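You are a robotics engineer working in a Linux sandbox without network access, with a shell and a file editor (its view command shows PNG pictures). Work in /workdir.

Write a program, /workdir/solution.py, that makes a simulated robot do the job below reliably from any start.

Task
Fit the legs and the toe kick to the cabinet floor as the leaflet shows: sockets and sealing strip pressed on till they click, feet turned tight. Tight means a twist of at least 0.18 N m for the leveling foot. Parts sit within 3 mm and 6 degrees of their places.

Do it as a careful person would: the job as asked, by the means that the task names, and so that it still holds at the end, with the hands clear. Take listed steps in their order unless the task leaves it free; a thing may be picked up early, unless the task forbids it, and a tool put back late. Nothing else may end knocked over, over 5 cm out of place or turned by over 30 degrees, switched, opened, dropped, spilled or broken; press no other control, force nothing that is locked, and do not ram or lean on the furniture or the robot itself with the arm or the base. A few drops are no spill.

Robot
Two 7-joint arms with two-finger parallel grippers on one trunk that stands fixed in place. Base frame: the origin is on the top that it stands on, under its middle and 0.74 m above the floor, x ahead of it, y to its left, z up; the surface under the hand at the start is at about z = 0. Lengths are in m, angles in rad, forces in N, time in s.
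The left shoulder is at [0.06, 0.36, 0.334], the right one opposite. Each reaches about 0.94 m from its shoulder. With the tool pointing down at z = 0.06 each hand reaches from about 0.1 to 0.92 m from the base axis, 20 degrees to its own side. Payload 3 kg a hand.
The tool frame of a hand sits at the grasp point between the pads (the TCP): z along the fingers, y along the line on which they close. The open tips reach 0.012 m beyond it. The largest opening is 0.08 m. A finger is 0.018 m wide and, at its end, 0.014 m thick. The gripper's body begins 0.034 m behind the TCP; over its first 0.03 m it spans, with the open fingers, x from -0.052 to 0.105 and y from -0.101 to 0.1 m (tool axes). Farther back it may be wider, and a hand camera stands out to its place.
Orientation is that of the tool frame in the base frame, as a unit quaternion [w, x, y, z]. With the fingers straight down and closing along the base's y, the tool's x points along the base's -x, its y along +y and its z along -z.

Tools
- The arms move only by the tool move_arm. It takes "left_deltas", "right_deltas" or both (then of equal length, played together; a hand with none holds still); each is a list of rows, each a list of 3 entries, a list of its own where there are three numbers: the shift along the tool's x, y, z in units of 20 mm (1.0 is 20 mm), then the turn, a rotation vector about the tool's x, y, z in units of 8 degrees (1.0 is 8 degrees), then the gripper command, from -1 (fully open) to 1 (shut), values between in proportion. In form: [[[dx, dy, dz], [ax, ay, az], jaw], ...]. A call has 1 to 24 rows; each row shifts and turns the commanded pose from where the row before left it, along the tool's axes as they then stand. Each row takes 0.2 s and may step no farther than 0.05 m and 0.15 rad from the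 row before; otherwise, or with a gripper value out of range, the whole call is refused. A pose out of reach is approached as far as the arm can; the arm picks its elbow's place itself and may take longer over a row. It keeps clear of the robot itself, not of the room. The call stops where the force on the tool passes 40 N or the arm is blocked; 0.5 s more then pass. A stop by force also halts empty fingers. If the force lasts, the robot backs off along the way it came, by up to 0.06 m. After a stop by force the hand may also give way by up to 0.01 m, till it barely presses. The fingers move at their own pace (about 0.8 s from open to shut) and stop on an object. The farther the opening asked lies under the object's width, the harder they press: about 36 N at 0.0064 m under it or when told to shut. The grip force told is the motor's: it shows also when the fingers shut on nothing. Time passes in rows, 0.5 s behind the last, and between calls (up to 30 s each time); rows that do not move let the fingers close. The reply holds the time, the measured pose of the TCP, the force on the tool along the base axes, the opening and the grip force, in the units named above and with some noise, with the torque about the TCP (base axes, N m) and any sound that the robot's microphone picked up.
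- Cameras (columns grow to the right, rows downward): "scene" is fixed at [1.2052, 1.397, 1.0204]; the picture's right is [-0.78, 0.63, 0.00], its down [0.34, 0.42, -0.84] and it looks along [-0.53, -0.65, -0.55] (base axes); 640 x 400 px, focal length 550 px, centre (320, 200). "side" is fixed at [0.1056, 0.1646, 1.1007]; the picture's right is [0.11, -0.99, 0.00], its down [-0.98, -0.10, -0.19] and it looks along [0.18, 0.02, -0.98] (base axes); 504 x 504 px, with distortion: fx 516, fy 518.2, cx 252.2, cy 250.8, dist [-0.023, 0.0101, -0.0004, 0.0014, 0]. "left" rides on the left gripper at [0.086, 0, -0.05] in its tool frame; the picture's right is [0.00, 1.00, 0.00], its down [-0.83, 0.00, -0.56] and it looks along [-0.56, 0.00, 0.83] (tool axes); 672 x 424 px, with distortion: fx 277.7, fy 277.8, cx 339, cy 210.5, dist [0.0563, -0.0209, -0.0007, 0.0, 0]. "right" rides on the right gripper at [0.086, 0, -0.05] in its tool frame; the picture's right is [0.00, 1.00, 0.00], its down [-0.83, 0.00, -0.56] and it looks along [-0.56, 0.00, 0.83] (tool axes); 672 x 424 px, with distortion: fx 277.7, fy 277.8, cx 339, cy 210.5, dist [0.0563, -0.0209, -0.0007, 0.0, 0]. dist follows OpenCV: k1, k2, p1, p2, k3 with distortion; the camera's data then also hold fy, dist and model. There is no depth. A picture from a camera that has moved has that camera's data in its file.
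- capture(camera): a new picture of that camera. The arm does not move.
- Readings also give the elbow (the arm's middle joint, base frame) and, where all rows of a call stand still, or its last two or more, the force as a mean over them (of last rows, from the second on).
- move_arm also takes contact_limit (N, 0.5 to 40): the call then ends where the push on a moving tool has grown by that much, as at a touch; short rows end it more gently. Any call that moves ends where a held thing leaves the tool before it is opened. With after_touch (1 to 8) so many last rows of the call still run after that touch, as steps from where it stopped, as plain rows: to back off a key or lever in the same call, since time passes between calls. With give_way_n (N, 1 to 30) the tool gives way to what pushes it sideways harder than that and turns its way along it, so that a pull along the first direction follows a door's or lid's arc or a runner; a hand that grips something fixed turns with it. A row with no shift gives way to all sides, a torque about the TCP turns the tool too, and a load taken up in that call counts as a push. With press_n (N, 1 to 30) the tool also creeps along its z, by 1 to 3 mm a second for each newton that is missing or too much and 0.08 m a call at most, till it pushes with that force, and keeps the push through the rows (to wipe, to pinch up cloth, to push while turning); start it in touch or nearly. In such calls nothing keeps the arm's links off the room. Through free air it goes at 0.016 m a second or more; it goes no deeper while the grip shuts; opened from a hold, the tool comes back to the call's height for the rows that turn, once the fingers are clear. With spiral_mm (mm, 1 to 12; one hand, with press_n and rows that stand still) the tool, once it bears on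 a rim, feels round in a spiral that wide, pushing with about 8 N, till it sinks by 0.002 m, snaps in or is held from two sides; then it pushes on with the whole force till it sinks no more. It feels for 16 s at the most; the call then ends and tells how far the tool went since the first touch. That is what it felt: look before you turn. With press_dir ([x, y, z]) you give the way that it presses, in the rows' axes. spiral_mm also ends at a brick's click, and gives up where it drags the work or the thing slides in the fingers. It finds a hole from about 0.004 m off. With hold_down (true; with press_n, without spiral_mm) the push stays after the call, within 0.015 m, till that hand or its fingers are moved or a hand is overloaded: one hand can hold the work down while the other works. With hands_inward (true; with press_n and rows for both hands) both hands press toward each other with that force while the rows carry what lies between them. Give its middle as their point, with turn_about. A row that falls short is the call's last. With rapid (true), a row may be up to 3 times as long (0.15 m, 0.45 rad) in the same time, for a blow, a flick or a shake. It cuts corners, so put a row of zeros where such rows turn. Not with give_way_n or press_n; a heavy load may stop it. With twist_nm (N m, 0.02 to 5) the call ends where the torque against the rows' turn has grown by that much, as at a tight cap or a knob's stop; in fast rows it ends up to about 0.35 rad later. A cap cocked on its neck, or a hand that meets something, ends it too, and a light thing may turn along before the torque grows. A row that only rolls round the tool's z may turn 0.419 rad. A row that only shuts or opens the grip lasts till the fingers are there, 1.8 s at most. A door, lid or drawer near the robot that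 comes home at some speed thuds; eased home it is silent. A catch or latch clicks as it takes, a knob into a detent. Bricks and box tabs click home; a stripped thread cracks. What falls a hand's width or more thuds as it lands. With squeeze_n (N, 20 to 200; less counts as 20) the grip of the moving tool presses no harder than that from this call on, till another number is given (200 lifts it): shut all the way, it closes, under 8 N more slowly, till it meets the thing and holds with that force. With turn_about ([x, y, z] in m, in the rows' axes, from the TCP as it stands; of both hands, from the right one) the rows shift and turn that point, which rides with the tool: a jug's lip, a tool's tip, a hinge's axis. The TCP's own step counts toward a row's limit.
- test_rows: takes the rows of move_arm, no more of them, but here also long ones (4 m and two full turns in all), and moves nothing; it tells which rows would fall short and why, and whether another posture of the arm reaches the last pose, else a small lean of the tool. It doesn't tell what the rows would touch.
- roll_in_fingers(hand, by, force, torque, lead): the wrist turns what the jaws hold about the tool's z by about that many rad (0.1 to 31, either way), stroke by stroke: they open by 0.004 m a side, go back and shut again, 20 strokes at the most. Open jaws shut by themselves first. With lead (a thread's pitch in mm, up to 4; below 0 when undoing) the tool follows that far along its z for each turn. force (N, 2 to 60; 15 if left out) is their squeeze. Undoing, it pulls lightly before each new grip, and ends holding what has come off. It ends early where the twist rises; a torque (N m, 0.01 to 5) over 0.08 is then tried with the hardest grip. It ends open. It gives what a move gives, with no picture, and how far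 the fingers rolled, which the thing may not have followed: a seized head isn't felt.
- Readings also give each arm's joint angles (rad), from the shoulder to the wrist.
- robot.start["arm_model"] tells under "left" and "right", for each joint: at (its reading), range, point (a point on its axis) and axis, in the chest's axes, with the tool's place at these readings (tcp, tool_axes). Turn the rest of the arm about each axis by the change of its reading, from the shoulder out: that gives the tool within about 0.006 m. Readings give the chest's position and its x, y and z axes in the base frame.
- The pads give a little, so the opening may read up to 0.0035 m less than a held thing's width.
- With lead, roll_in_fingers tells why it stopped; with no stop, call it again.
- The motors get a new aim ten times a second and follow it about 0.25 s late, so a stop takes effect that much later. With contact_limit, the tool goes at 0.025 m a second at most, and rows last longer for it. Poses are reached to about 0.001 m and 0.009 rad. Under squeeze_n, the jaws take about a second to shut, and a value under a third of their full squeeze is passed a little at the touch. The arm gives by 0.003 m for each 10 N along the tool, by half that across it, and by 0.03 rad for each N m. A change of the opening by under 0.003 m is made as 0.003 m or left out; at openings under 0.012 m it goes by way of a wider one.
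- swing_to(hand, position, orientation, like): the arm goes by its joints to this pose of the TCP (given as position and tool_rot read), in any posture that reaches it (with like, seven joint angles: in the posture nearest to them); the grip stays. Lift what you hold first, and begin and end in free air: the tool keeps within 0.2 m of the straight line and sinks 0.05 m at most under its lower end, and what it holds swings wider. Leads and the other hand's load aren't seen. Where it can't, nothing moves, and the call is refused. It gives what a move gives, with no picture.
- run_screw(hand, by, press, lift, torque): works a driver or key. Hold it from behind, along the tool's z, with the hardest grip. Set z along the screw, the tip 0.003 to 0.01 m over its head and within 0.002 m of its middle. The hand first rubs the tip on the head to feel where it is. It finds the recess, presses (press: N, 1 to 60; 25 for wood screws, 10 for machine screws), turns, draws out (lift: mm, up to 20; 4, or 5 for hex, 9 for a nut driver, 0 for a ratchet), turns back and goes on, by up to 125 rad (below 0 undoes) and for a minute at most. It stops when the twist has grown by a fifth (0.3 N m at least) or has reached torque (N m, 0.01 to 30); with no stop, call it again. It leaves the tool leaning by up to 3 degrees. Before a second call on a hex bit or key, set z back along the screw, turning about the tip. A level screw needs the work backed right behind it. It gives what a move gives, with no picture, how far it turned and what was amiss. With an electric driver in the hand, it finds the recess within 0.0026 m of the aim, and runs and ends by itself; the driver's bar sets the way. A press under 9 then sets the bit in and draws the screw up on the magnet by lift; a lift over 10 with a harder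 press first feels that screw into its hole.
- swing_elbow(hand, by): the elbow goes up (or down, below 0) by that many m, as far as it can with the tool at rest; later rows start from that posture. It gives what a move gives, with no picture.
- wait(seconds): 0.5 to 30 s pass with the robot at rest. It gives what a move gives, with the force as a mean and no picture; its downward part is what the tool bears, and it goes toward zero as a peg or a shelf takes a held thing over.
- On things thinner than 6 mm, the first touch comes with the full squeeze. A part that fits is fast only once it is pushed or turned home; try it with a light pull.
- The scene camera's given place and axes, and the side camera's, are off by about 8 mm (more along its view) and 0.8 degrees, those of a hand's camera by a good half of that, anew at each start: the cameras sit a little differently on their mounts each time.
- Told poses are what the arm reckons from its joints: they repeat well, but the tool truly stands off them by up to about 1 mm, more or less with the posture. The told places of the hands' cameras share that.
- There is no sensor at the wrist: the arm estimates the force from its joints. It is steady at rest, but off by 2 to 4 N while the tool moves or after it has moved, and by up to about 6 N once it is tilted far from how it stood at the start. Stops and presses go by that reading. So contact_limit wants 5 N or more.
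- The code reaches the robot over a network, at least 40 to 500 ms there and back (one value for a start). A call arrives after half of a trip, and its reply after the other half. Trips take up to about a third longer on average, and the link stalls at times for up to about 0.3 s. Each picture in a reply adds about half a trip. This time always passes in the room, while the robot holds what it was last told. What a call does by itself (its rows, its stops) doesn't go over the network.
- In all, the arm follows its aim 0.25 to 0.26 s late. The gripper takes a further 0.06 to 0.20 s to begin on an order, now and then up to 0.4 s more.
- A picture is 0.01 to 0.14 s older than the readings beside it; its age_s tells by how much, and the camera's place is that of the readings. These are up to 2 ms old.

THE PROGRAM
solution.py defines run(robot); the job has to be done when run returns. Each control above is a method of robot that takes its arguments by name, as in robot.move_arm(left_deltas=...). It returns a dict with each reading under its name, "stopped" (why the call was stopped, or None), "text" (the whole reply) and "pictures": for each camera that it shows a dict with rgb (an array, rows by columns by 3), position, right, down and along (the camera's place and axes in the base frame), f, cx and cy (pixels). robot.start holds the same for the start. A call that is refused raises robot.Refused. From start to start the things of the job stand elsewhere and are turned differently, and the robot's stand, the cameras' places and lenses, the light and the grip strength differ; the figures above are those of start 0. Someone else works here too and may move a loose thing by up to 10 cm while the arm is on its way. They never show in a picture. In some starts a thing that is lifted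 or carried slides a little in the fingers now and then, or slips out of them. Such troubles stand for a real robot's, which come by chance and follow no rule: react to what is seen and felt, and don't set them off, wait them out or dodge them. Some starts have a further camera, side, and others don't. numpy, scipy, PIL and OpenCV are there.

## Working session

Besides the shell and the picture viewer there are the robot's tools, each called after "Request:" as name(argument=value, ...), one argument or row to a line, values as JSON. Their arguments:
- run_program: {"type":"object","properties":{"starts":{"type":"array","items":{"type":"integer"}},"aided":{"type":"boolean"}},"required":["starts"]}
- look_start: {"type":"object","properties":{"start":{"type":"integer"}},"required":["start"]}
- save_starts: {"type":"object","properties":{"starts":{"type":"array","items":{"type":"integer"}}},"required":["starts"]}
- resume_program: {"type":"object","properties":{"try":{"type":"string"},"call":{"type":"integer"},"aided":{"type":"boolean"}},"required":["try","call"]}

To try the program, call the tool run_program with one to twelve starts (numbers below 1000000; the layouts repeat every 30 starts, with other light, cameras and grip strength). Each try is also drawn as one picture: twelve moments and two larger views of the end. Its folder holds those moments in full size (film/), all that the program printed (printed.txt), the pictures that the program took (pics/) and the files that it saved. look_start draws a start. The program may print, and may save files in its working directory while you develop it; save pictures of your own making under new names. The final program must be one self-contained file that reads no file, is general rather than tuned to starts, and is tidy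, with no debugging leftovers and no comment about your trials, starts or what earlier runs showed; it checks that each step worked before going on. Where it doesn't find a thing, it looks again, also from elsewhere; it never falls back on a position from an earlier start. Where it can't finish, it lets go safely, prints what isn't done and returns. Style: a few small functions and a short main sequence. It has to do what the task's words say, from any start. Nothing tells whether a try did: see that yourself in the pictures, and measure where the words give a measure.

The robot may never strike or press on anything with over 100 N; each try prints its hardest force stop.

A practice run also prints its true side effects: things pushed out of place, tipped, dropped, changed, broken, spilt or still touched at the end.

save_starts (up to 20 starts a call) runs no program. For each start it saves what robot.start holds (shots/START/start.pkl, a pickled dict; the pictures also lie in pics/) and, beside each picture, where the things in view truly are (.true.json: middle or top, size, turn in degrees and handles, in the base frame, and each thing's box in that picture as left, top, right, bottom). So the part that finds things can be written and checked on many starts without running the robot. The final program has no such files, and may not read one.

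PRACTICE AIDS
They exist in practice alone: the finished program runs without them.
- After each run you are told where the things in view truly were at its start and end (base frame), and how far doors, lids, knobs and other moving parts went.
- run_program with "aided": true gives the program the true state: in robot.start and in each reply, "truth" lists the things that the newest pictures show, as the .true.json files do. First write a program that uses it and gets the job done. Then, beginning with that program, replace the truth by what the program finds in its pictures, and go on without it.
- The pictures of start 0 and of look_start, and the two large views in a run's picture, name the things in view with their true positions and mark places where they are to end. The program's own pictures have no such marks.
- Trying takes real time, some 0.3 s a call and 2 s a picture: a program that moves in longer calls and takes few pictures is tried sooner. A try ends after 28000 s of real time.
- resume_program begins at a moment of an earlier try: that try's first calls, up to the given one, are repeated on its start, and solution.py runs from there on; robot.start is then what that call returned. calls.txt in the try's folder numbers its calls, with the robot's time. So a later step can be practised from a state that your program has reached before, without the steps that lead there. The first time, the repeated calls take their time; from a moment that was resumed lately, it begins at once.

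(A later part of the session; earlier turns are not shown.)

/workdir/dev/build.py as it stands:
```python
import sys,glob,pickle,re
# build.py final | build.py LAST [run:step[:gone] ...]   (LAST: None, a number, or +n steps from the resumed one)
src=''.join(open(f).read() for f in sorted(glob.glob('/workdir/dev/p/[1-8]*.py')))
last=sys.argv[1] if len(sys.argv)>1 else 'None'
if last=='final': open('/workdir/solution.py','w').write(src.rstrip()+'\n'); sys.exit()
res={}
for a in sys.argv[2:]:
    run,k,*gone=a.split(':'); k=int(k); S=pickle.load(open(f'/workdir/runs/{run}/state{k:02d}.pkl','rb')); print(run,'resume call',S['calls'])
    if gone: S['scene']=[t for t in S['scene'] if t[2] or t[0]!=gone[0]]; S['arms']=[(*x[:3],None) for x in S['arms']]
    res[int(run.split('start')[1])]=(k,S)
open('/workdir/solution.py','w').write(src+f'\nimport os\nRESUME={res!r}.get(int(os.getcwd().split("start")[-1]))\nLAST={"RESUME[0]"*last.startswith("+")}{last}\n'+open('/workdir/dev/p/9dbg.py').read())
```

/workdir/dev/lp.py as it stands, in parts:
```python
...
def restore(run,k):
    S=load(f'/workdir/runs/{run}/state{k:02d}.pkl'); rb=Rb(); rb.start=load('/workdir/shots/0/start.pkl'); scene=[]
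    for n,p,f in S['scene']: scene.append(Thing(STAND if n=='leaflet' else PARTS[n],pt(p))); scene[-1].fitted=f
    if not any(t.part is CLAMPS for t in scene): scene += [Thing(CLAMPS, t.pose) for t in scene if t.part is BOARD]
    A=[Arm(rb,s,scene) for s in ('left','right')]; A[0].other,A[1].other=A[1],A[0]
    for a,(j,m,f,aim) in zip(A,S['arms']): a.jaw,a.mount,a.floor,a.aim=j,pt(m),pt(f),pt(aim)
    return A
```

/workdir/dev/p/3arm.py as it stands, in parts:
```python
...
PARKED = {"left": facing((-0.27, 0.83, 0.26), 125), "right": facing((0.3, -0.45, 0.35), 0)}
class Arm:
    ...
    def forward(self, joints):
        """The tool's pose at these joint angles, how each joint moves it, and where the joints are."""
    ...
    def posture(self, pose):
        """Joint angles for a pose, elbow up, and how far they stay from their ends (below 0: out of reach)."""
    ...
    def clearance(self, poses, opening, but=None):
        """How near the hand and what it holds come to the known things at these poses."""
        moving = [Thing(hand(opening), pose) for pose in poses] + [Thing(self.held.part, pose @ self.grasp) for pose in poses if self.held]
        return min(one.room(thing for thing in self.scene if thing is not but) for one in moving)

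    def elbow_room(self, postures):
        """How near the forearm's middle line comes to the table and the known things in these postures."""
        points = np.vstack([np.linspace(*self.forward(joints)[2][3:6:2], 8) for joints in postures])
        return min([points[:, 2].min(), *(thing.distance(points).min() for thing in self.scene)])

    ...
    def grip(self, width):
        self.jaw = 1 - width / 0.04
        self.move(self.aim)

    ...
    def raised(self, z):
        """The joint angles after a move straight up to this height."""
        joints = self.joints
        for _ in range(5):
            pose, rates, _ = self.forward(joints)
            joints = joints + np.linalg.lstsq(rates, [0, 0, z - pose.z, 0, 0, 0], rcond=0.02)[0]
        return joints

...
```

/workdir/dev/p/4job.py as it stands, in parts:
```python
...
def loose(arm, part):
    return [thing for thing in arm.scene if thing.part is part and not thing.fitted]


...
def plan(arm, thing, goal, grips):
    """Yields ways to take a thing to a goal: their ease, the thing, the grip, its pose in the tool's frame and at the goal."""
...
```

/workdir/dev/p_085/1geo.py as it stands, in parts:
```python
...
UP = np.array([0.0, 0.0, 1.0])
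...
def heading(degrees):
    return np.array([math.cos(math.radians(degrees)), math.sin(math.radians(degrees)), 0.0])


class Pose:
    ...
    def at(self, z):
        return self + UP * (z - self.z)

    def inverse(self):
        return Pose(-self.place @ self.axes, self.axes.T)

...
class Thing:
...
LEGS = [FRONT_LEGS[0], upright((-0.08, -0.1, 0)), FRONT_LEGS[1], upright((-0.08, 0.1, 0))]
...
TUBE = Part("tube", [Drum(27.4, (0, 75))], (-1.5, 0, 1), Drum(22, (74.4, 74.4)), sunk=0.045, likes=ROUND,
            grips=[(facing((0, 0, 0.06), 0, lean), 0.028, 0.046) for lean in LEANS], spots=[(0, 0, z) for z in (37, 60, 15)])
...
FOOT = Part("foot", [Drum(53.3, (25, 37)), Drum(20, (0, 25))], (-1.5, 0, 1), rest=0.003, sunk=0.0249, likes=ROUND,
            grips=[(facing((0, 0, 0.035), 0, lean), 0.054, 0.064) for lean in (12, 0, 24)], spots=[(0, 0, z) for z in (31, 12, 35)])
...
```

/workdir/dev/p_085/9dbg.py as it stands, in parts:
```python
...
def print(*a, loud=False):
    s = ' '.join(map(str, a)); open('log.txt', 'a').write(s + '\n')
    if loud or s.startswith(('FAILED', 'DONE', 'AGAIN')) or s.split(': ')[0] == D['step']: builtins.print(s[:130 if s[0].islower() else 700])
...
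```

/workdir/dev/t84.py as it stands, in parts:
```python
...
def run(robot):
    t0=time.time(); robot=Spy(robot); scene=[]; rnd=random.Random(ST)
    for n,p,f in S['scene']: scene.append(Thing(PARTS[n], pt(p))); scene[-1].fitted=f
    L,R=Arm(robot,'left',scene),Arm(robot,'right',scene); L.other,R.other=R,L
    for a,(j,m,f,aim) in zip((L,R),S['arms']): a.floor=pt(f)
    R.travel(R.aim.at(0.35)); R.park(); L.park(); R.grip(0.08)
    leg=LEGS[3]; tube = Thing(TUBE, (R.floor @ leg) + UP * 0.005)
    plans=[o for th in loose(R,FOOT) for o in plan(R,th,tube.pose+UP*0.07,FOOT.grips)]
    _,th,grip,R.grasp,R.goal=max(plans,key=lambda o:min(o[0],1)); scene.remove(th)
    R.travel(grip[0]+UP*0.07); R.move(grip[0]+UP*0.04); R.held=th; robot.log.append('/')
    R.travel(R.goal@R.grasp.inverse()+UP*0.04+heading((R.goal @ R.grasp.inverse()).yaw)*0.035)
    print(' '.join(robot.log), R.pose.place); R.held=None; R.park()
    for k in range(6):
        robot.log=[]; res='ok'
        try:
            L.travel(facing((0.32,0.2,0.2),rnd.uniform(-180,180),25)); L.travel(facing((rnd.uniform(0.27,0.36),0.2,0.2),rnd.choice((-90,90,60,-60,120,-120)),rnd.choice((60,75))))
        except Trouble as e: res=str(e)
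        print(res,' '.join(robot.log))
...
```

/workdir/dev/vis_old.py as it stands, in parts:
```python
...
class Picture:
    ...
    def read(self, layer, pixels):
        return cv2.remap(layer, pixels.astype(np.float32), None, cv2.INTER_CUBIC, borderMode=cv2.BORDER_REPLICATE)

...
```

```bash
cd /workdir/dev; python3 build.py final; cp ../solution.py final_087.py; diff final_085.py final_087.py; awk 'length>160' ../solution.py | wc -l; grep -n "#" ../solution.py | cut -c1-150; head -16 ../solution.py
```

```text
389a390,400
> def lengthwise(part, pose, pictures):
>     """The pose of a long part seen from above, shifted along its length till both ends of its top stand out best."""
>     end, _, top = part.points.max(0)
> 
>     def contrast(slide):
>         spots = pose([[(side * (end + out) + slide, y, top) for y in (-0.003, 0, 0.003)] for out in (-0.001, 0.001) for side in (-1, 1)])
>         inner, outer = np.split(np.array([sample(picture.rgb, picture.pixels(spots)).mean(1) for picture in pictures]), 2, axis=1)
>         return ((inner - outer) @ part.tint / ((inner + outer).mean(2) + 40)).sum(0).min()
>     return pose @ Pose((max(np.arange(-0.008, 0.008, 0.0002), key=contrast), 0, 0))
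> 
> 
436c447
<         """The tool's pose at these joint angles, and how each joint moves it."""
---
>         """The tool's pose at these joint angles, how each joint moves it, and where the joints are."""
444c455
<         return pose, np.c_[np.cross(lines, pose.place - points), 0.2 * np.array(lines)].T
---
>         return pose, np.c_[np.cross(lines, pose.place - points), 0.2 * np.array(lines)].T, points
457c468
<                 got, rates = self.forward(joints)
---
>                 got, rates, _ = self.forward(joints)
471a483,487
>     def elbow_room(self, postures):
>         """How near the forearm's middle line comes to the table and the known things in these postures."""
>         points = np.vstack([np.linspace(*self.forward(joints)[2][3:6:2], 8) for joints in postures])
>         return min([points[:, 2].min(), *(thing.distance(points).min() for thing in self.scene)])
> 
511c527
<         """Goes to a pose by the joints or, where the robot finds no such way, along a straight line."""
---
>         """Goes to a pose by the joints or, where the robot finds no such way and the wrist stays high, along a straight line."""
516c532
<             if "would fall short" in self.verdict(pose):
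---
>             if min(self.aim.tilt, pose.tilt) < 80 or "would fall short" in self.verdict(pose):
524c540
<             pose, rates = self.forward(joints)
---
>             pose, rates, _ = self.forward(joints)
533c549,550
<             if self.clearance([self.forward(joints)[0] for joints in np.linspace(first, last, 16)], self.opening) > 0.025:
---
>             way = np.linspace(first, last, 16)
>             if self.clearance([self.forward(joints)[0] for joints in way], self.opening) > 0.025 and self.elbow_room(way) > 0.08:
790a808,812
> def roomy(arm, pose):
>     joints, room = arm.posture(pose)
>     return room > 0.25 and arm.elbow_room([joints]) > 0.09
> 
> 
796c818
<         if giver.pose.axes[1, 2] < 0 and giver.room(left.scene) > 0.03 and left.posture(giver.pose)[1] > 0.25:
---
>         if giver.pose.axes[1, 2] < 0 and giver.pose.tilt > 55 and giver.room(left.scene) > 0.03 and roomy(left, giver.pose):
851,856c873,876
<     if thing.part in FLAT:
<         for way in meetings(left, right, thing, goal):
<             return hand_over(left, right, thing, *way)
<     else:
<         for way in itertools.islice(rightings(arm, thing), 4 * next(thing.tries), None):
<             return turn_over(arm, thing, *way)
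---
>     flat = thing.part in FLAT
>     ways = meetings(left, right, thing, goal) if flat else rightings(arm, thing)
>     for way in itertools.islice(ways, (2 if flat else 4) * next(thing.tries), None):
>         return hand_over(left, right, thing, *way) if flat else turn_over(arm, thing, *way)
1059c1079,1080
<     pose, share = max((fit(part, pictures, goal @ Pose((slide, 0, 0))) for slide in (0, -0.004, 0.004)), key=lambda found: found[1])
---
>     pose, share = fit(part, pictures, goal)
>     pose = lengthwise(part, pose, pictures)
1
18:# ---- Poses and shapes ----
200:# ---- Seeing ----
421:# ---- Moving ----
423:# The left arm parks far back, as the right wrist needs the room beside its shoulder.
611:# ---- Finding things ----
700:# ---- Taking and placing ----
965:# ---- The job's steps ----
1151:# ---- The job ----
"""Fits the legs and the toe kick to the cabinet floor. Shapes are given in mm, all else in m and degrees."""
import contextlib
import functools
import itertools
import math

import cv2
import numpy as np
from scipy.spatial.transform import Rotation

UP = np.array([0.0, 0.0, 1.0])


class Trouble(Exception):
    """A step did not go as it should."""
```

```bash
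cd /workdir/dev; cat ../runs/086_start0/calls.txt | tr '\n' ';'; echo; head -14 ../runs/083_start0/calls.txt | tr '\n' ';'; echo; cat > t96.py <<'EOF'
exec(open('/workdir/dev/lp.py').read())
L,R=restore('076_start0',21)
def trav(a,joints,pose):
    a.joints=joints; aim=a.forward(joints)[0]; res=[]
    for height in np.arange(0.08 if a.held else 0.16, 0.35, 0.02):
        start, end = (one.at(max(one.z, height)) for one in (aim, pose))
        first, last = a.raised(start.z), a.posture(end)[0]; way=np.linspace(first,last,16)
        res.append((round(height,2),round(a.clearance([a.forward(j)[0] for j in way],a.opening),3),round(a.elbow_room(way),3)))
        if res[-1][1]>0.025 and res[-1][2]>0.08: break
    print(a.side,[tuple(map(float,r)) for r in res]); return a.posture(pose)[0]
trav(L,L.joints,PARKED['left']); j=trav(R,R.joints,PARKED['right'])
leg=LEGS[3]; tube = Thing(TUBE, (R.floor @ leg) + UP * 0.005)
plans=[o for th in loose(R,FOOT) for o in plan(R,th,tube.pose+UP*0.07,FOOT.grips)]
_,th,grip,R.grasp,R.goal=max(plans,key=lambda o:min(o[0],1)); R.scene.remove(th)
j=trav(R,j,grip[0]+UP*0.07); R.held=th; j=R.posture(grip[0]+UP*0.04)[0]
trav(R,j,R.goal@R.grasp.inverse()+UP*0.04+heading((R.goal @ R.grasp.inverse()).yaw)*0.035)
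EOF
python3 t96.py; grep -n "L.park\|R.travel" t84.py | head
```

```text
1 1.3 s swing_to;2 4.8 s swing_to;3 8.8 s swing_to;4 9.8 s move_arm;5 16.9 s swing_to;6 18.2 s move_arm;7 19.2 s move_arm;8 21.6 s move_arm;9 22.3 s test_rows;10 26.4 s move_arm;
1 1.2 s swing_to;2 4.7 s swing_to;3 8.7 s swing_to;4 9.7 s move_arm;5 16.6 s swing_to;6 17.9 s move_arm;7 18.9 s move_arm;8 21.2 s move_arm;9 21.9 s test_rows;10 26.0 s move_arm;11 30.6 s swing_to;12 34.0 s swing_to;13 37.0 s swing_to;14 41.8 s swing_to;
left [(0.16, 0.163, 0.357)]
right [(0.16, 0.086, 0.295)]
right [(0.16, 0.056, 0.263)]
right [(0.08, -0.009, 0.183), (0.1, -0.006, 0.203), (0.12, -0.002, 0.223), (0.14, 0.011, 0.243), (0.16, 0.032, 0.263)]
26:    R.travel(R.aim.at(0.35)); R.park(); L.park(); R.grip(0.08)
30:    R.travel(grip[0]+UP*0.07); R.move(grip[0]+UP*0.04); R.held=th; robot.log.append('/')
31:    R.travel(R.goal@R.grasp.inverse()+UP*0.04+heading((R.goal @ R.grasp.inverse()).yaw)*0.035)
```

```bash
cd /workdir/dev; sed -i 's/R.held=th; robot.log.append/R.grip(0.053); R.held=th; robot.log.append/; s/for k in range(6)/for k in range(1)/' t84.py; python3 t84.py; grep -c "R.grip(0.053)" ../solution.py; grep -l "near the other arm" ../runs/0[67]*/log.txt ../runs/0[78]*/printed.txt 2>/dev/null
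```

```text
1
../runs/060_start7/log.txt
../runs/061_start7/log.txt
../runs/086_start0/printed.txt
```

Request:
run_program(
  starts=[0,7,11],
  aided=true,
)

```text
start 0: the program ran to its end; ended at 43 s after 16 calls; force stops 0; side effects: none; picture: runs/087_start0/film.png
truly, at the start (base frame, m): leg tube middle [0.26, 0.54, 0.038], turned 0.0 degrees; leg tube middle [0.325, 0.54, 0.038], turned 0.0 degrees; leg tube middle [0.39, 0.54, 0.038], turned 0.0 degrees; leg tube middle [0.455, 0.54, 0.038], turned 0.0 degrees; toe kick clip middle [0.313, 0.615, 0.012], turned -90.0 degrees; toe kick clip middle [0.437, 0.611, 0.012], turned -78.0 degrees; toe kick middle [0.38, -0.146, 0.046], turned -180.0 degrees; vent grille middle [0.597, 0.553, 0.025], turned 0.0 degrees; leg socket middle [0.26, 0.46, 0.023], turned 0.0 degrees; leveling foot middle [0.255, -0.06, 0.022], turned 0.0 degrees; leg socket middle [0.325, 0.46, 0.023], turned 0.0 degrees; leveling foot middle [0.332, -0.06, 0.022], turned 0.0 degrees; leg socket middle [0.39, 0.46, 0.023], turned 0.0 degrees; leveling foot middle [0.409, -0.06, 0.022], turned 0.0 degrees; leg socket middle [0.455, 0.46, 0.023], turned 0.0 degrees; leveling foot middle [0.486, -0.06, 0.022], turned 0.0 degrees
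truly, at the end (base frame, m): leg tube middle [0.26, 0.54, 0.038], turned 0.0 degrees; leg tube middle [0.325, 0.54, 0.038], turned 0.0 degrees; leg tube middle [0.39, 0.54, 0.038], turned 0.0 degrees; leg tube middle [0.455, 0.54, 0.038], turned 0.0 degrees; toe kick clip middle [0.313, 0.615, 0.012], turned -90.0 degrees; toe kick clip middle [0.437, 0.611, 0.012], turned -78.0 degrees; toe kick middle [0.38, -0.146, 0.046], turned -180.0 degrees; vent grille middle [0.597, 0.553, 0.025], turned 0.0 degrees; leg socket middle [0.26, 0.46, 0.023], turned 0.0 degrees; leveling foot middle [0.255, -0.06, 0.022], turned 0.0 degrees; leg socket middle [0.325, 0.46, 0.023], turned 0.0 degrees; leveling foot middle [0.332, -0.06, 0.022], turned 0.0 degrees; leg socket middle [0.39, 0.46, 0.023], turned 0.0 degrees; leveling foot middle [0.409, -0.06, 0.022], turned 0.0 degrees; leg socket middle [0.455, 0.46, 0.023], turned 0.0 degrees; leveling foot middle [0.486, -0.06, 0.022], turned 0.0 degrees
S S S S / REF it found no way there; T:every row is in reach [0.27 0.33 0.17]
ok S S S

start 7: the program ran to its end; ended at 37 s after 16 calls; force stops 0; side effects: none; picture: runs/087_start7/film.png
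truly, at the start (base frame, m): leg tube middle [0.26, 0.54, 0.038], turned 0.0 degrees; leg tube middle [0.325, 0.54, 0.038], turned 0.0 degrees; leg tube middle [0.39, 0.54, 0.038], turned 0.0 degrees; leg tube middle [0.455, 0.54, 0.038], turned 0.0 degrees; toe kick clip middle [0.261, 0.595, 0.012], turned -93.0 degrees; toe kick clip middle [0.448, 0.616, 0.012], turned -109.0 degrees; toe kick middle [0.38, -0.146, 0.046], turned -180.0 degrees; vent grille middle [0.619, 0.537, 0.025], turned 13.0 degrees; leg socket middle [0.26, 0.46, 0.023], turned 0.0 degrees; leveling foot middle [0.255, -0.06, 0.022], turned 0.0 degrees; leg socket middle [0.325, 0.46, 0.023], turned 0.0 degrees; leveling foot middle [0.332, -0.06, 0.022], turned 0.0 degrees; leg socket middle [0.39, 0.46, 0.023], turned 0.0 degrees; leveling foot middle [0.409, -0.06, 0.022], turned 0.0 degrees; leg socket middle [0.455, 0.46, 0.023], turned 0.0 degrees; leveling foot middle [0.486, -0.06, 0.022], turned 0.0 degrees
truly, at the end (base frame, m): leg tube middle [0.26, 0.54, 0.038], turned 0.0 degrees; leg tube middle [0.325, 0.54, 0.038], turned 0.0 degrees; leg tube middle [0.39, 0.54, 0.038], turned 0.0 degrees; leg tube middle [0.455, 0.54, 0.038], turned 0.0 degrees; toe kick clip middle [0.261, 0.595, 0.012], turned -93.0 degrees; toe kick clip middle [0.448, 0.616, 0.012], turned -109.0 degrees; toe kick middle [0.38, -0.146, 0.046], turned -180.0 degrees; vent grille middle [0.619, 0.537, 0.025], turned 13.0 degrees; leg socket middle [0.26, 0.46, 0.023], turned 0.0 degrees; leveling foot middle [0.255, -0.06, 0.022], turned 0.0 degrees; leg socket middle [0.325, 0.46, 0.023], turned 0.0 degrees; leveling foot middle [0.332, -0.06, 0.022], turned 0.0 degrees; leg socket middle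 [0.39, 0.46, 0.023], turned 0.0 degrees; leveling foot middle [0.409, -0.06, 0.022], turned 0.0 degrees; leg socket middle [0.455, 0.46, 0.023], turned 0.0 degrees; leveling foot middle [0.486, -0.06, 0.022], turned 0.0 degrees
S S S S / REF it found no way there; T:every row is in reach [0.27 0.33 0.17]
ok S S S

start 11: the program ran to its end; ended at 38 s after 17 calls; force stops 0; side effects: none; picture: runs/087_start11/film.png
truly, at the start (base frame, m): leg tube middle [0.26, 0.54, 0.038], turned 0.0 degrees; leg tube middle [0.325, 0.54, 0.038], turned 0.0 degrees; leg tube middle [0.39, 0.54, 0.038], turned 0.0 degrees; leg tube middle [0.455, 0.54, 0.038], turned 0.0 degrees; toe kick clip middle [0.307, 0.627, 0.012], turned -102.0 degrees; toe kick clip middle [0.5, 0.6, 0.012], turned -62.0 degrees; toe kick middle [0.38, -0.146, 0.046], turned -180.0 degrees; vent grille middle [0.617, 0.571, 0.025], turned -27.0 degrees; leg socket middle [0.26, 0.46, 0.023], turned 0.0 degrees; leveling foot middle [0.255, -0.06, 0.022], turned 0.0 degrees; leg socket middle [0.325, 0.46, 0.023], turned 0.0 degrees; leveling foot middle [0.332, -0.06, 0.022], turned 0.0 degrees; leg socket middle [0.39, 0.46, 0.023], turned 0.0 degrees; leveling foot middle [0.409, -0.06, 0.022], turned 0.0 degrees; leg socket middle [0.455, 0.46, 0.023], turned 0.0 degrees; leveling foot middle [0.486, -0.06, 0.022], turned 0.0 degrees
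truly, at the end (base frame, m): leg tube middle [0.26, 0.54, 0.038], turned 0.0 degrees; leg tube middle [0.325, 0.54, 0.038], turned 0.0 degrees; leg tube middle [0.39, 0.54, 0.038], turned 0.0 degrees; leg tube middle [0.455, 0.54, 0.038], turned 0.0 degrees; toe kick clip middle [0.307, 0.627, 0.012], turned -102.0 degrees; toe kick clip middle [0.5, 0.6, 0.012], turned -62.0 degrees; toe kick middle [0.38, -0.146, 0.046], turned -180.0 degrees; vent grille middle [0.617, 0.571, 0.025], turned -27.0 degrees; leg socket middle [0.26, 0.46, 0.023], turned 0.0 degrees; leveling foot middle [0.255, -0.06, 0.022], turned 0.0 degrees; leg socket middle [0.325, 0.46, 0.023], turned 0.0 degrees; leveling foot middle [0.332, -0.06, 0.022], turned 0.0 degrees; leg socket middle [0.39, 0.46, 0.023], turned 0.0 degrees; leveling foot middle [0.409, -0.06, 0.022], turned 0.0 degrees; leg socket middle [0.455, 0.46, 0.023], turned 0.0 degrees; leveling foot middle [0.486, -0.06, 0.022], turned 0.0 degrees
S S S S S / REF it found no way there; T:every row is in reach [0.27 0.33 0.17]
ok S S S
```

```bash
cd /workdir/dev; python3 build.py final; cmp ../solution.py final_087.py && echo same; rm -rf p_087; cp -r p p_087; tail -12 ../solution.py
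```

```text
same


def run(robot):
    scene = []
    left, right = Arm(robot, "left", scene), Arm(robot, "right", scene)
    left.other, right.other = right, left
    todo = steps(left, right)
    while todo and attempt(*todo[0]):
        del todo[0]
    withdraw(left)
    withdraw(right)
    print("Not done: " + ", ".join(step.__name__ for step, *_ in todo) if todo else "All parts are fitted.")
```

Request:
run_program(
  starts=[112,113,114,115,116,117,118,119,120,121],
)

```text
start 112: the program ran to its end; ended at 1388 s after 822 calls; force stops 0; side effects: none; picture: runs/088_start112/film.png
truly, at the start (base frame, m): leg tube middle [0.26, 0.54, 0.038], turned 0.0 degrees; leg tube middle [0.325, 0.54, 0.038], turned 0.0 degrees; leg tube middle [0.39, 0.54, 0.038], turned 0.0 degrees; leg tube middle [0.455, 0.54, 0.038], turned 0.0 degrees; toe kick clip middle [0.192, 0.611, 0.012], turned -126.0 degrees; toe kick clip middle [0.364, 0.611, 0.012], turned -121.0 degrees; toe kick middle [0.38, -0.146, 0.046], turned -180.0 degrees; vent grille middle [0.582, 0.528, 0.025], turned 27.0 degrees; leg socket middle [0.26, 0.46, 0.023], turned 0.0 degrees; leveling foot middle [0.255, -0.06, 0.022], turned 0.0 degrees; leg socket middle [0.325, 0.46, 0.023], turned 0.0 degrees; leveling foot middle [0.332, -0.06, 0.022], turned 0.0 degrees; leg socket middle [0.39, 0.46, 0.023], turned 0.0 degrees; leveling foot middle [0.409, -0.06, 0.022], turned 0.0 degrees; leg socket middle [0.455, 0.46, 0.023], turned 0.0 degrees; leveling foot middle [0.486, -0.06, 0.022], turned 0.0 degrees
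truly, at the end (base frame, m): leg tube middle [0.263, 0.295, 0.061], turned 57.0 degrees; leg tube middle [0.423, 0.295, 0.061], turned 44.0 degrees; leg tube middle [0.263, 0.095, 0.061], turned -101.0 degrees; leg tube middle [0.423, 0.095, 0.061], turned 37.0 degrees; toe kick clip middle [0.432, 0.295, 0.057], turned -90.0 degrees; toe kick clip middle [0.432, 0.095, 0.057], turned -90.0 degrees; toe kick middle [0.462, 0.194, 0.064], turned -90.0 degrees; vent grille middle [0.466, 0.194, 0.084], turned -90.0 degrees; leg socket middle [0.263, 0.295, 0.026], turned -68.0 degrees; leveling foot middle [0.263, 0.295, 0.1], turned 133.0 degrees; leg socket middle [0.423, 0.295, 0.026], turned 44.0 degrees; leveling foot middle [0.423, 0.295, 0.1], turned -160.0 degrees; leg socket middle [0.263, 0.095, 0.026], turned -76.0 degrees; leveling foot middle [0.263, 0.095, 0.1], turned 101.0 degrees; leg socket middle [0.423, 0.095, 0.026], turned -165.0 degrees; leveling foot middle [0.423, 0.095, 0.1], turned 105.0 degrees
All parts are fitted.

start 113: the program ran to its end; ended at 1486 s after 809 calls; force stops 0; side effects: none; picture: runs/088_start113/film.png
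truly, at the start (base frame, m): leg tube middle [0.26, 0.54, 0.038], turned 0.0 degrees; leg tube middle [0.325, 0.54, 0.038], turned 0.0 degrees; leg tube middle [0.39, 0.54, 0.038], turned 0.0 degrees; leg tube middle [0.455, 0.54, 0.038], turned 0.0 degrees; toe kick clip middle [0.24, 0.635, 0.012], turned -92.0 degrees; toe kick clip middle [0.319, 0.63, 0.012], turned -86.0 degrees; toe kick middle [0.38, -0.146, 0.046], turned -180.0 degrees; vent grille middle [0.601, 0.548, 0.025], turned 18.0 degrees; leg socket middle [0.26, 0.46, 0.023], turned 0.0 degrees; leveling foot middle [0.255, -0.06, 0.022], turned 0.0 degrees; leg socket middle [0.325, 0.46, 0.023], turned 0.0 degrees; leveling foot middle [0.332, -0.06, 0.022], turned 0.0 degrees; leg socket middle [0.39, 0.46, 0.023], turned 0.0 degrees; leveling foot middle [0.409, -0.06, 0.022], turned 0.0 degrees; leg socket middle [0.455, 0.46, 0.023], turned 0.0 degrees; leveling foot middle [0.486, -0.06, 0.022], turned 0.0 degrees
truly, at the end (base frame, m): leg tube middle [0.263, 0.295, 0.061], turned 57.0 degrees; leg tube middle [0.423, 0.295, 0.061], turned 129.0 degrees; leg tube middle [0.263, 0.095, 0.061], turned -98.0 degrees; leg tube middle [0.423, 0.095, 0.061], turned 36.0 degrees; toe kick clip middle [0.432, 0.295, 0.057], turned -89.0 degrees; toe kick clip middle [0.432, 0.095, 0.057], turned -90.0 degrees; toe kick middle [0.463, 0.195, 0.064], turned -90.0 degrees; vent grille middle [0.466, 0.195, 0.084], turned -90.0 degrees; leg socket middle [0.263, 0.295, 0.026], turned -68.0 degrees; leveling foot middle [0.263, 0.295, 0.1], turned 133.0 degrees; leg socket middle [0.423, 0.295, 0.026], turned 44.0 degrees; leveling foot middle [0.423, 0.295, 0.1], turned -64.0 degrees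; leg socket middle [0.263, 0.095, 0.026], turned -76.0 degrees; leveling foot middle [0.263, 0.095, 0.1], turned 112.0 degrees; leg socket middle [0.423, 0.095, 0.026], turned -166.0 degrees; leveling foot middle [0.423, 0.095, 0.1], turned 104.0 degrees
fit_clip: the left arm stopped: stopped in row 7 (left hand): the force on the tool changed by as much as was asked; the commanded pose now lies on the row's line, as far along as the tool got
All parts are fitted.

start 114: the program ran to its end; ended at 1572 s after 848 calls; force stops 0; side effects: none; picture: runs/088_start114/film.png
truly, at the start (base frame, m): leg tube middle [0.26, 0.54, 0.038], turned 0.0 degrees; leg tube middle [0.325, 0.54, 0.038], turned 0.0 degrees; leg tube middle [0.39, 0.54, 0.038], turned 0.0 degrees; leg tube middle [0.455, 0.54, 0.038], turned 0.0 degrees; toe kick clip middle [0.172, 0.492, 0.012], turned -95.0 degrees; toe kick clip middle [0.271, 0.607, 0.012], turned -116.0 degrees; toe kick middle [0.38, -0.146, 0.046], turned -180.0 degrees; vent grille middle [0.563, 0.634, 0.025], turned -7.0 degrees; leg socket middle [0.26, 0.46, 0.023], turned 0.0 degrees; leveling foot middle [0.255, -0.06, 0.022], turned 0.0 degrees; leg socket middle [0.325, 0.46, 0.023], turned 0.0 degrees; leveling foot middle [0.332, -0.06, 0.022], turned 0.0 degrees; leg socket middle [0.39, 0.46, 0.023], turned 0.0 degrees; leveling foot middle [0.409, -0.06, 0.022], turned 0.0 degrees; leg socket middle [0.455, 0.46, 0.023], turned 0.0 degrees; leveling foot middle [0.486, -0.06, 0.022], turned 0.0 degrees
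truly, at the end (base frame, m): leg tube middle [0.263, 0.295, 0.06], turned 45.0 degrees; leg tube middle [0.423, 0.295, 0.061], turned -147.0 degrees; leg tube middle [0.263, 0.095, 0.061], turned 51.0 degrees; leg tube middle [0.423, 0.095, 0.061], turned 47.0 degrees; toe kick clip middle [0.432, 0.295, 0.057], turned -90.0 degrees; toe kick clip middle [0.432, 0.095, 0.057], turned -89.0 degrees; toe kick middle [0.462, 0.195, 0.064], turned -90.0 degrees; vent grille middle [0.466, 0.195, 0.084], turned -90.0 degrees; leg socket middle [0.263, 0.295, 0.026], turned -68.0 degrees; leveling foot middle [0.263, 0.295, 0.1], turned 121.0 degrees; leg socket middle [0.423, 0.295, 0.026], turned 107.0 degrees; leveling foot middle [0.423, 0.295, 0.1], turned -117.0 degrees; leg socket middle [0.263, 0.095, 0.026], turned -76.0 degrees; leveling foot middle [0.263, 0.095, 0.1], turned 102.0 degrees; leg socket middle [0.423, 0.095, 0.026], turned -83.0 degrees; leveling foot middle [0.423, 0.095, 0.1], turned 85.0 degrees
fit_socket: the left arm stopped: stopped (left hand): the held thing left the tool; the commanded pose is now the measured one
All parts are fitted.

start 115: the program ran to its end; ended at 1448 s after 819 calls; force stops 0; side effects: none; picture: runs/088_start115/film.png
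truly, at the start (base frame, m): leg tube middle [0.26, 0.54, 0.038], turned 0.0 degrees; leg tube middle [0.325, 0.54, 0.038], turned 0.0 degrees; leg tube middle [0.39, 0.54, 0.038], turned 0.0 degrees; leg tube middle [0.455, 0.54, 0.038], turned 0.0 degrees; toe kick clip middle [0.322, 0.6, 0.012], turned -84.0 degrees; toe kick clip middle [0.448, 0.613, 0.012], turned -60.0 degrees; toe kick middle [0.38, -0.146, 0.046], turned -180.0 degrees; vent grille middle [0.62, 0.531, 0.025], turned 0.0 degrees; leg socket middle [0.26, 0.46, 0.023], turned 0.0 degrees; leveling foot middle [0.255, -0.06, 0.022], turned 0.0 degrees; leg socket middle [0.325, 0.46, 0.023], turned 0.0 degrees; leveling foot middle [0.332, -0.06, 0.022], turned 0.0 degrees; leg socket middle [0.39, 0.46, 0.023], turned 0.0 degrees; leveling foot middle [0.409, -0.06, 0.022], turned 0.0 degrees; leg socket middle [0.455, 0.46, 0.023], turned 0.0 degrees; leveling foot middle [0.486, -0.06, 0.022], turned 0.0 degrees
truly, at the end (base frame, m): leg tube middle [0.263, 0.295, 0.061], turned 37.0 degrees; leg tube middle [0.423, 0.295, 0.06], turned 173.0 degrees; leg tube middle [0.263, 0.095, 0.061], turned -39.0 degrees; leg tube middle [0.423, 0.095, 0.061], turned 28.0 degrees; toe kick clip middle [0.432, 0.295, 0.057], turned -88.0 degrees; toe kick clip middle [0.432, 0.095, 0.057], turned -87.0 degrees; toe kick middle [0.463, 0.196, 0.064], turned -90.0 degrees; vent grille middle [0.467, 0.195, 0.084], turned -90.0 degrees; leg socket middle [0.263, 0.295, 0.026], turned -68.0 degrees; leveling foot middle [0.263, 0.295, 0.1], turned 112.0 degrees; leg socket middle [0.423, 0.295, 0.026], turned 44.0 degrees; leveling foot middle [0.423, 0.295, 0.1], turned -82.0 degrees; leg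 socket middle [0.263, 0.095, 0.026], turned -76.0 degrees; leveling foot middle [0.263, 0.095, 0.1], turned 111.0 degrees; leg socket middle [0.423, 0.095, 0.026], turned -91.0 degrees; leveling foot middle [0.423, 0.095, 0.1], turned 118.0 degrees
All parts are fitted.

start 116: the program ran to its end; ended at 1441 s after 807 calls; force stops 0; side effects: none; picture: runs/088_start116/film.png
truly, at the start (base frame, m): leg tube middle [0.26, 0.54, 0.038], turned 0.0 degrees; leg tube middle [0.325, 0.54, 0.038], turned 0.0 degrees; leg tube middle [0.39, 0.54, 0.038], turned 0.0 degrees; leg tube middle [0.455, 0.54, 0.038], turned 0.0 degrees; toe kick clip middle [0.236, 0.606, 0.012], turned -69.0 degrees; toe kick clip middle [0.393, 0.599, 0.012], turned -89.0 degrees; toe kick middle [0.38, -0.146, 0.046], turned -180.0 degrees; vent grille middle [0.626, 0.591, 0.025], turned 17.0 degrees; leg socket middle [0.26, 0.46, 0.023], turned 0.0 degrees; leveling foot middle [0.255, -0.06, 0.022], turned 0.0 degrees; leg socket middle [0.325, 0.46, 0.023], turned 0.0 degrees; leveling foot middle [0.332, -0.06, 0.022], turned 0.0 degrees; leg socket middle [0.39, 0.46, 0.023], turned 0.0 degrees; leveling foot middle [0.409, -0.06, 0.022], turned 0.0 degrees; leg socket middle [0.455, 0.46, 0.023], turned 0.0 degrees; leveling foot middle [0.486, -0.06, 0.022], turned 0.0 degrees
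truly, at the end (base frame, m): leg tube middle [0.263, 0.295, 0.061], turned 27.0 degrees; leg tube middle [0.423, 0.295, 0.061], turned 21.0 degrees; leg tube middle [0.263, 0.095, 0.061], turned -172.0 degrees; leg tube middle [0.423, 0.095, 0.061], turned -61.0 degrees; toe kick clip middle [0.432, 0.296, 0.057], turned -88.0 degrees; toe kick clip middle [0.432, 0.096, 0.057], turned -87.0 degrees; toe kick middle [0.462, 0.196, 0.064], turned -90.0 degrees; vent grille middle [0.466, 0.195, 0.084], turned -90.0 degrees; leg socket middle [0.263, 0.295, 0.026], turned -68.0 degrees; leveling foot middle [0.263, 0.295, 0.1], turned 102.0 degrees; leg socket middle [0.423, 0.295, 0.026], turned 44.0 degrees; leveling foot middle [0.423, 0.295, 0.1], turned -84.0 degrees; leg socket middle [0.263, 0.095, 0.026], turned -75.0 degrees; leveling foot middle [0.263, 0.095, 0.1], turned 83.0 degrees; leg socket middle [0.423, 0.095, 0.026], turned 89.0 degrees; leveling foot middle [0.423, 0.095, 0.1], turned 104.0 degrees
All parts are fitted.

start 117: the program ran to its end; ended at 1444 s after 807 calls; force stops 0; side effects: none; picture: runs/088_start117/film.png
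truly, at the start (base frame, m): leg tube middle [0.26, 0.54, 0.038], turned 0.0 degrees; leg tube middle [0.325, 0.54, 0.038], turned 0.0 degrees; leg tube middle [0.39, 0.54, 0.038], turned 0.0 degrees; leg tube middle [0.455, 0.54, 0.038], turned 0.0 degrees; toe kick clip middle [0.263, 0.604, 0.012], turned -79.0 degrees; toe kick clip middle [0.448, 0.598, 0.012], turned -67.0 degrees; toe kick middle [0.38, -0.146, 0.046], turned -180.0 degrees; vent grille middle [0.567, 0.587, 0.025], turned -8.0 degrees; leg socket middle [0.26, 0.46, 0.023], turned 0.0 degrees; leveling foot middle [0.255, -0.06, 0.022], turned 0.0 degrees; leg socket middle [0.325, 0.46, 0.023], turned 0.0 degrees; leveling foot middle [0.332, -0.06, 0.022], turned 0.0 degrees; leg socket middle [0.39, 0.46, 0.023], turned 0.0 degrees; leveling foot middle [0.409, -0.06, 0.022], turned 0.0 degrees; leg socket middle [0.455, 0.46, 0.023], turned 0.0 degrees; leveling foot middle [0.486, -0.06, 0.022], turned 0.0 degrees
truly, at the end (base frame, m): leg tube middle [0.263, 0.295, 0.061], turned 45.0 degrees; leg tube middle [0.423, 0.295, 0.061], turned 134.0 degrees; leg tube middle [0.263, 0.095, 0.061], turned 77.0 degrees; leg tube middle [0.423, 0.095, 0.061], turned 32.0 degrees; toe kick clip middle [0.432, 0.096, 0.057], turned -88.0 degrees; toe kick clip middle [0.432, 0.296, 0.057], turned -88.0 degrees; toe kick middle [0.463, 0.196, 0.064], turned -90.0 degrees; vent grille middle [0.468, 0.195, 0.084], turned -90.0 degrees; leg socket middle [0.263, 0.295, 0.026], turned -69.0 degrees; leveling foot middle [0.263, 0.295, 0.1], turned 119.0 degrees; leg socket middle [0.423, 0.295, 0.026], turned 43.0 degrees; leveling foot middle [0.422, 0.295, 0.1], turned -75.0 degrees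; leg socket middle [0.263, 0.095, 0.026], turned -76.0 degrees; leveling foot middle [0.263, 0.095, 0.1], turned 111.0 degrees; leg socket middle [0.423, 0.095, 0.026], turned -158.0 degrees; leveling foot middle [0.423, 0.095, 0.1], turned 100.0 degrees
fit_kick: the right arm stopped: stopped in row 4 (right hand): the held thing left the tool; the commanded pose is now the measured one
All parts are fitted.

start 118: the program ran to its end; ended at 1382 s after 812 calls; force stops 0; side effects: none; picture: runs/088_start118/film.png
truly, at the start (base frame, m): leg tube middle [0.26, 0.54, 0.038], turned 0.0 degrees; leg tube middle [0.325, 0.54, 0.038], turned 0.0 degrees; leg tube middle [0.39, 0.54, 0.038], turned 0.0 degrees; leg tube middle [0.455, 0.54, 0.038], turned 0.0 degrees; toe kick clip middle [0.197, 0.62, 0.012], turned -107.0 degrees; toe kick clip middle [0.409, 0.595, 0.012], turned -98.0 degrees; toe kick middle [0.38, -0.146, 0.046], turned -180.0 degrees; vent grille middle [0.586, 0.532, 0.025], turned -36.0 degrees; leg socket middle [0.26, 0.46, 0.023], turned 0.0 degrees; leveling foot middle [0.255, -0.06, 0.022], turned 0.0 degrees; leg socket middle [0.325, 0.46, 0.023], turned 0.0 degrees; leveling foot middle [0.332, -0.06, 0.022], turned 0.0 degrees; leg socket middle [0.39, 0.46, 0.023], turned 0.0 degrees; leveling foot middle [0.409, -0.06, 0.022], turned 0.0 degrees; leg socket middle [0.455, 0.46, 0.023], turned 0.0 degrees; leveling foot middle [0.486, -0.06, 0.022], turned 0.0 degrees
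truly, at the end (base frame, m): leg tube middle [0.264, 0.295, 0.061], turned 22.0 degrees; leg tube middle [0.423, 0.295, 0.061], turned -122.0 degrees; leg tube middle [0.263, 0.095, 0.061], turned 46.0 degrees; leg tube middle [0.423, 0.095, 0.061], turned 46.0 degrees; toe kick clip middle [0.432, 0.295, 0.057], turned -90.0 degrees; toe kick clip middle [0.432, 0.095, 0.057], turned -90.0 degrees; toe kick middle [0.462, 0.195, 0.064], turned -90.0 degrees; vent grille middle [0.466, 0.195, 0.084], turned -90.0 degrees; leg socket middle [0.263, 0.295, 0.026], turned -68.0 degrees; leveling foot middle [0.264, 0.295, 0.1], turned 97.0 degrees; leg socket middle [0.423, 0.295, 0.026], turned 42.0 degrees; leveling foot middle [0.423, 0.295, 0.1], turned -122.0 degrees; leg socket middle [0.263, 0.095, 0.026], turned -73.0 degrees; leveling foot middle [0.263, 0.095, 0.1], turned 115.0 degrees; leg socket middle [0.423, 0.095, 0.026], turned 0.0 degrees; leveling foot middle [0.423, 0.095, 0.1], turned 115.0 degrees
All parts are fitted.

start 119: the program ran to its end; ended at 1409 s after 795 calls; force stops 0; side effects: none; picture: runs/088_start119/film.png
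truly, at the start (base frame, m): leg tube middle [0.26, 0.54, 0.038], turned 0.0 degrees; leg tube middle [0.325, 0.54, 0.038], turned 0.0 degrees; leg tube middle [0.39, 0.54, 0.038], turned 0.0 degrees; leg tube middle [0.455, 0.54, 0.038], turned 0.0 degrees; toe kick clip middle [0.234, 0.627, 0.012], turned -91.0 degrees; toe kick clip middle [0.398, 0.614, 0.012], turned -81.0 degrees; toe kick middle [0.38, -0.146, 0.046], turned -180.0 degrees; vent grille middle [0.579, 0.54, 0.025], turned -10.0 degrees; leg socket middle [0.26, 0.46, 0.023], turned 0.0 degrees; leveling foot middle [0.255, -0.06, 0.022], turned 0.0 degrees; leg socket middle [0.325, 0.46, 0.023], turned 0.0 degrees; leveling foot middle [0.332, -0.06, 0.022], turned 0.0 degrees; leg socket middle [0.39, 0.46, 0.023], turned 0.0 degrees; leveling foot middle [0.409, -0.06, 0.022], turned 0.0 degrees; leg socket middle [0.455, 0.46, 0.023], turned 0.0 degrees; leveling foot middle [0.486, -0.06, 0.022], turned 0.0 degrees
truly, at the end (base frame, m): leg tube middle [0.263, 0.295, 0.061], turned 60.0 degrees; leg tube middle [0.423, 0.295, 0.061], turned -86.0 degrees; leg tube middle [0.263, 0.095, 0.061], turned 50.0 degrees; leg tube middle [0.423, 0.095, 0.061], turned 93.0 degrees; toe kick clip middle [0.432, 0.295, 0.057], turned -89.0 degrees; toe kick clip middle [0.431, 0.095, 0.057], turned -88.0 degrees; toe kick middle [0.462, 0.196, 0.064], turned -90.0 degrees; vent grille middle [0.466, 0.196, 0.084], turned -90.0 degrees; leg socket middle [0.263, 0.295, 0.026], turned -68.0 degrees; leveling foot middle [0.263, 0.295, 0.1], turned 135.0 degrees; leg socket middle [0.423, 0.295, 0.026], turned 44.0 degrees; leveling foot middle [0.423, 0.295, 0.1], turned -78.0 degrees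; leg socket middle [0.263, 0.095, 0.026], turned -75.0 degrees; leveling foot middle [0.263, 0.095, 0.1], turned 132.0 degrees; leg socket middle [0.423, 0.095, 0.026], turned 36.0 degrees; leveling foot middle [0.422, 0.095, 0.1], turned 108.0 degrees
All parts are fitted.

start 120: the program ran to its end; ended at 1367 s after 805 calls; force stops 0; side effects: none; picture: runs/088_start120/film.png
truly, at the start (base frame, m): leg tube middle [0.26, 0.54, 0.038], turned 0.0 degrees; leg tube middle [0.325, 0.54, 0.038], turned 0.0 degrees; leg tube middle [0.39, 0.54, 0.038], turned 0.0 degrees; leg tube middle [0.455, 0.54, 0.038], turned 0.0 degrees; toe kick clip middle [0.313, 0.615, 0.012], turned -90.0 degrees; toe kick clip middle [0.437, 0.611, 0.012], turned -78.0 degrees; toe kick middle [0.38, -0.146, 0.046], turned -180.0 degrees; vent grille middle [0.597, 0.553, 0.025], turned 0.0 degrees; leg socket middle [0.26, 0.46, 0.023], turned 0.0 degrees; leveling foot middle [0.255, -0.06, 0.022], turned 0.0 degrees; leg socket middle [0.325, 0.46, 0.023], turned 0.0 degrees; leveling foot middle [0.332, -0.06, 0.022], turned 0.0 degrees; leg socket middle [0.39, 0.46, 0.023], turned 0.0 degrees; leveling foot middle [0.409, -0.06, 0.022], turned 0.0 degrees; leg socket middle [0.455, 0.46, 0.023], turned 0.0 degrees; leveling foot middle [0.486, -0.06, 0.022], turned 0.0 degrees
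truly, at the end (base frame, m): leg tube middle [0.263, 0.295, 0.061], turned 32.0 degrees; leg tube middle [0.423, 0.295, 0.061], turned -176.0 degrees; leg tube middle [0.263, 0.095, 0.061], turned 53.0 degrees; leg tube middle [0.423, 0.095, 0.061], turned 4.0 degrees; toe kick clip middle [0.432, 0.295, 0.057], turned -88.0 degrees; toe kick clip middle [0.432, 0.095, 0.057], turned -88.0 degrees; toe kick middle [0.463, 0.195, 0.064], turned -90.0 degrees; vent grille middle [0.467, 0.195, 0.084], turned -90.0 degrees; leg socket middle [0.263, 0.295, 0.026], turned -68.0 degrees; leveling foot middle [0.263, 0.295, 0.1], turned 106.0 degrees; leg socket middle [0.423, 0.295, 0.026], turned 44.0 degrees; leveling foot middle [0.423, 0.295, 0.1], turned -86.0 degrees; leg socket middle [0.263, 0.095, 0.026], turned -76.0 degrees; leveling foot middle [0.263, 0.095, 0.1], turned 98.0 degrees; leg socket middle [0.423, 0.095, 0.026], turned -105.0 degrees; leveling foot middle [0.423, 0.095, 0.1], turned 102.0 degrees
All parts are fitted.

start 121: the program ran to its end; ended at 1785 s after 929 calls; force stops 0; side effects: none; picture: runs/088_start121/film.png
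truly, at the start (base frame, m): leg tube middle [0.26, 0.54, 0.038], turned 0.0 degrees; leg tube middle [0.325, 0.54, 0.038], turned 0.0 degrees; leg tube middle [0.39, 0.54, 0.038], turned 0.0 degrees; leg tube middle [0.455, 0.54, 0.038], turned 0.0 degrees; toe kick clip middle [0.269, 0.615, 0.012], turned -70.0 degrees; toe kick clip middle [0.42, 0.607, 0.012], turned -112.0 degrees; toe kick middle [0.38, -0.146, 0.046], turned -180.0 degrees; vent grille middle [0.568, 0.604, 0.025], turned 26.0 degrees; leg socket middle [0.26, 0.46, 0.023], turned 0.0 degrees; leveling foot middle [0.255, -0.06, 0.022], turned 0.0 degrees; leg socket middle [0.325, 0.46, 0.023], turned 0.0 degrees; leveling foot middle [0.332, -0.06, 0.022], turned 0.0 degrees; leg socket middle [0.39, 0.46, 0.023], turned 0.0 degrees; leveling foot middle [0.409, -0.06, 0.022], turned 0.0 degrees; leg socket middle [0.455, 0.46, 0.023], turned 0.0 degrees; leveling foot middle [0.486, -0.06, 0.022], turned 0.0 degrees
truly, at the end (base frame, m): leg tube middle [0.263, 0.295, 0.061], turned 38.0 degrees; leg tube middle [0.423, 0.295, 0.061], turned 155.0 degrees; leg tube middle [0.263, 0.095, 0.061], turned -71.0 degrees; leg tube middle [0.423, 0.095, 0.061], turned 66.0 degrees; toe kick clip middle [0.432, 0.295, 0.057], turned -93.0 degrees; toe kick clip middle [0.431, 0.095, 0.057], turned -92.0 degrees; toe kick middle [0.462, 0.194, 0.064], turned -90.0 degrees; vent grille middle [0.466, 0.194, 0.084], turned 90.0 degrees; leg socket middle [0.263, 0.295, 0.026], turned -68.0 degrees; leveling foot middle [0.263, 0.295, 0.1], turned 114.0 degrees; leg socket middle [0.423, 0.295, 0.026], turned 35.0 degrees; leveling foot middle [0.423, 0.295, 0.1], turned -64.0 degrees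; leg socket middle [0.263, 0.095, 0.026], turned 111.0 degrees; leveling foot middle [0.263, 0.095, 0.1], turned 116.0 degrees; leg socket middle [0.423, 0.095, 0.026], turned -144.0 degrees; leveling foot middle [0.422, 0.095, 0.1], turned 134.0 degrees
fit_socket: the left arm stopped: stopped in row 4 (left hand): the held thing left the tool; the commanded pose is now the measured one
fit_socket: the left arm stopped: stopped in row 7 (left hand): the force on the tool changed by as much as was asked; the commanded pose now lies on the row's line, as far along as the tool got
fit_grille: the left arm stopped: stopped in row 6 (left hand): the held thing left the tool; the commanded pose is now the measured one
fit_grille: the grille is in the other hand
fit_grille: the grille caught on an edge
fit_grille: the grille caught on an edge
All parts are fitted.
```

```bash
cd /workdir; cmp solution.py dev/final_087.py && echo same; wc -l solution.py; grep -nE "open\(|pickle|truth|imwrite|\.save\(" solution.py | head; ls -d runs/088_*; for d in runs/088_*; do echo "== $d"; tail -n 12 $d/printed.txt; done
```

```text
same
1196 solution.py
runs/088_start112
runs/088_start113
runs/088_start114
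runs/088_start115
runs/088_start116
runs/088_start117
runs/088_start118
runs/088_start119
runs/088_start120
runs/088_start121
== runs/088_start112
All parts are fitted.
== runs/088_start113
fit_clip: the left arm stopped: stopped in row 7 (left hand): the force on the tool changed by as much as was asked; the commanded pose now lies on the row's line, as far along as the tool got
All parts are fitted.
== runs/088_start114
fit_socket: the left arm stopped: stopped (left hand): the held thing left the tool; the commanded pose is now the measured one
All parts are fitted.
== runs/088_start115
All parts are fitted.
== runs/088_start116
All parts are fitted.
== runs/088_start117
fit_kick: the right arm stopped: stopped in row 4 (right hand): the held thing left the tool; the commanded pose is now the measured one
All parts are fitted.
== runs/088_start118
All parts are fitted.
== runs/088_start119
All parts are fitted.
== runs/088_start120
All parts are fitted.
== runs/088_start121
fit_socket: the left arm stopped: stopped in row 4 (left hand): the held thing left the tool; the commanded pose is now the measured one
fit_socket: the left arm stopped: stopped in row 7 (left hand): the force on the tool changed by as much as was asked; the commanded pose now lies on the row's line, as far along as the tool got
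fit_grille: the left arm stopped: stopped in row 6 (left hand): the held thing left the tool; the commanded pose is now the measured one
fit_grille: the grille is in the other hand
fit_grille: the grille caught on an edge
fit_grille: the grille caught on an edge
All parts are fitted.
```

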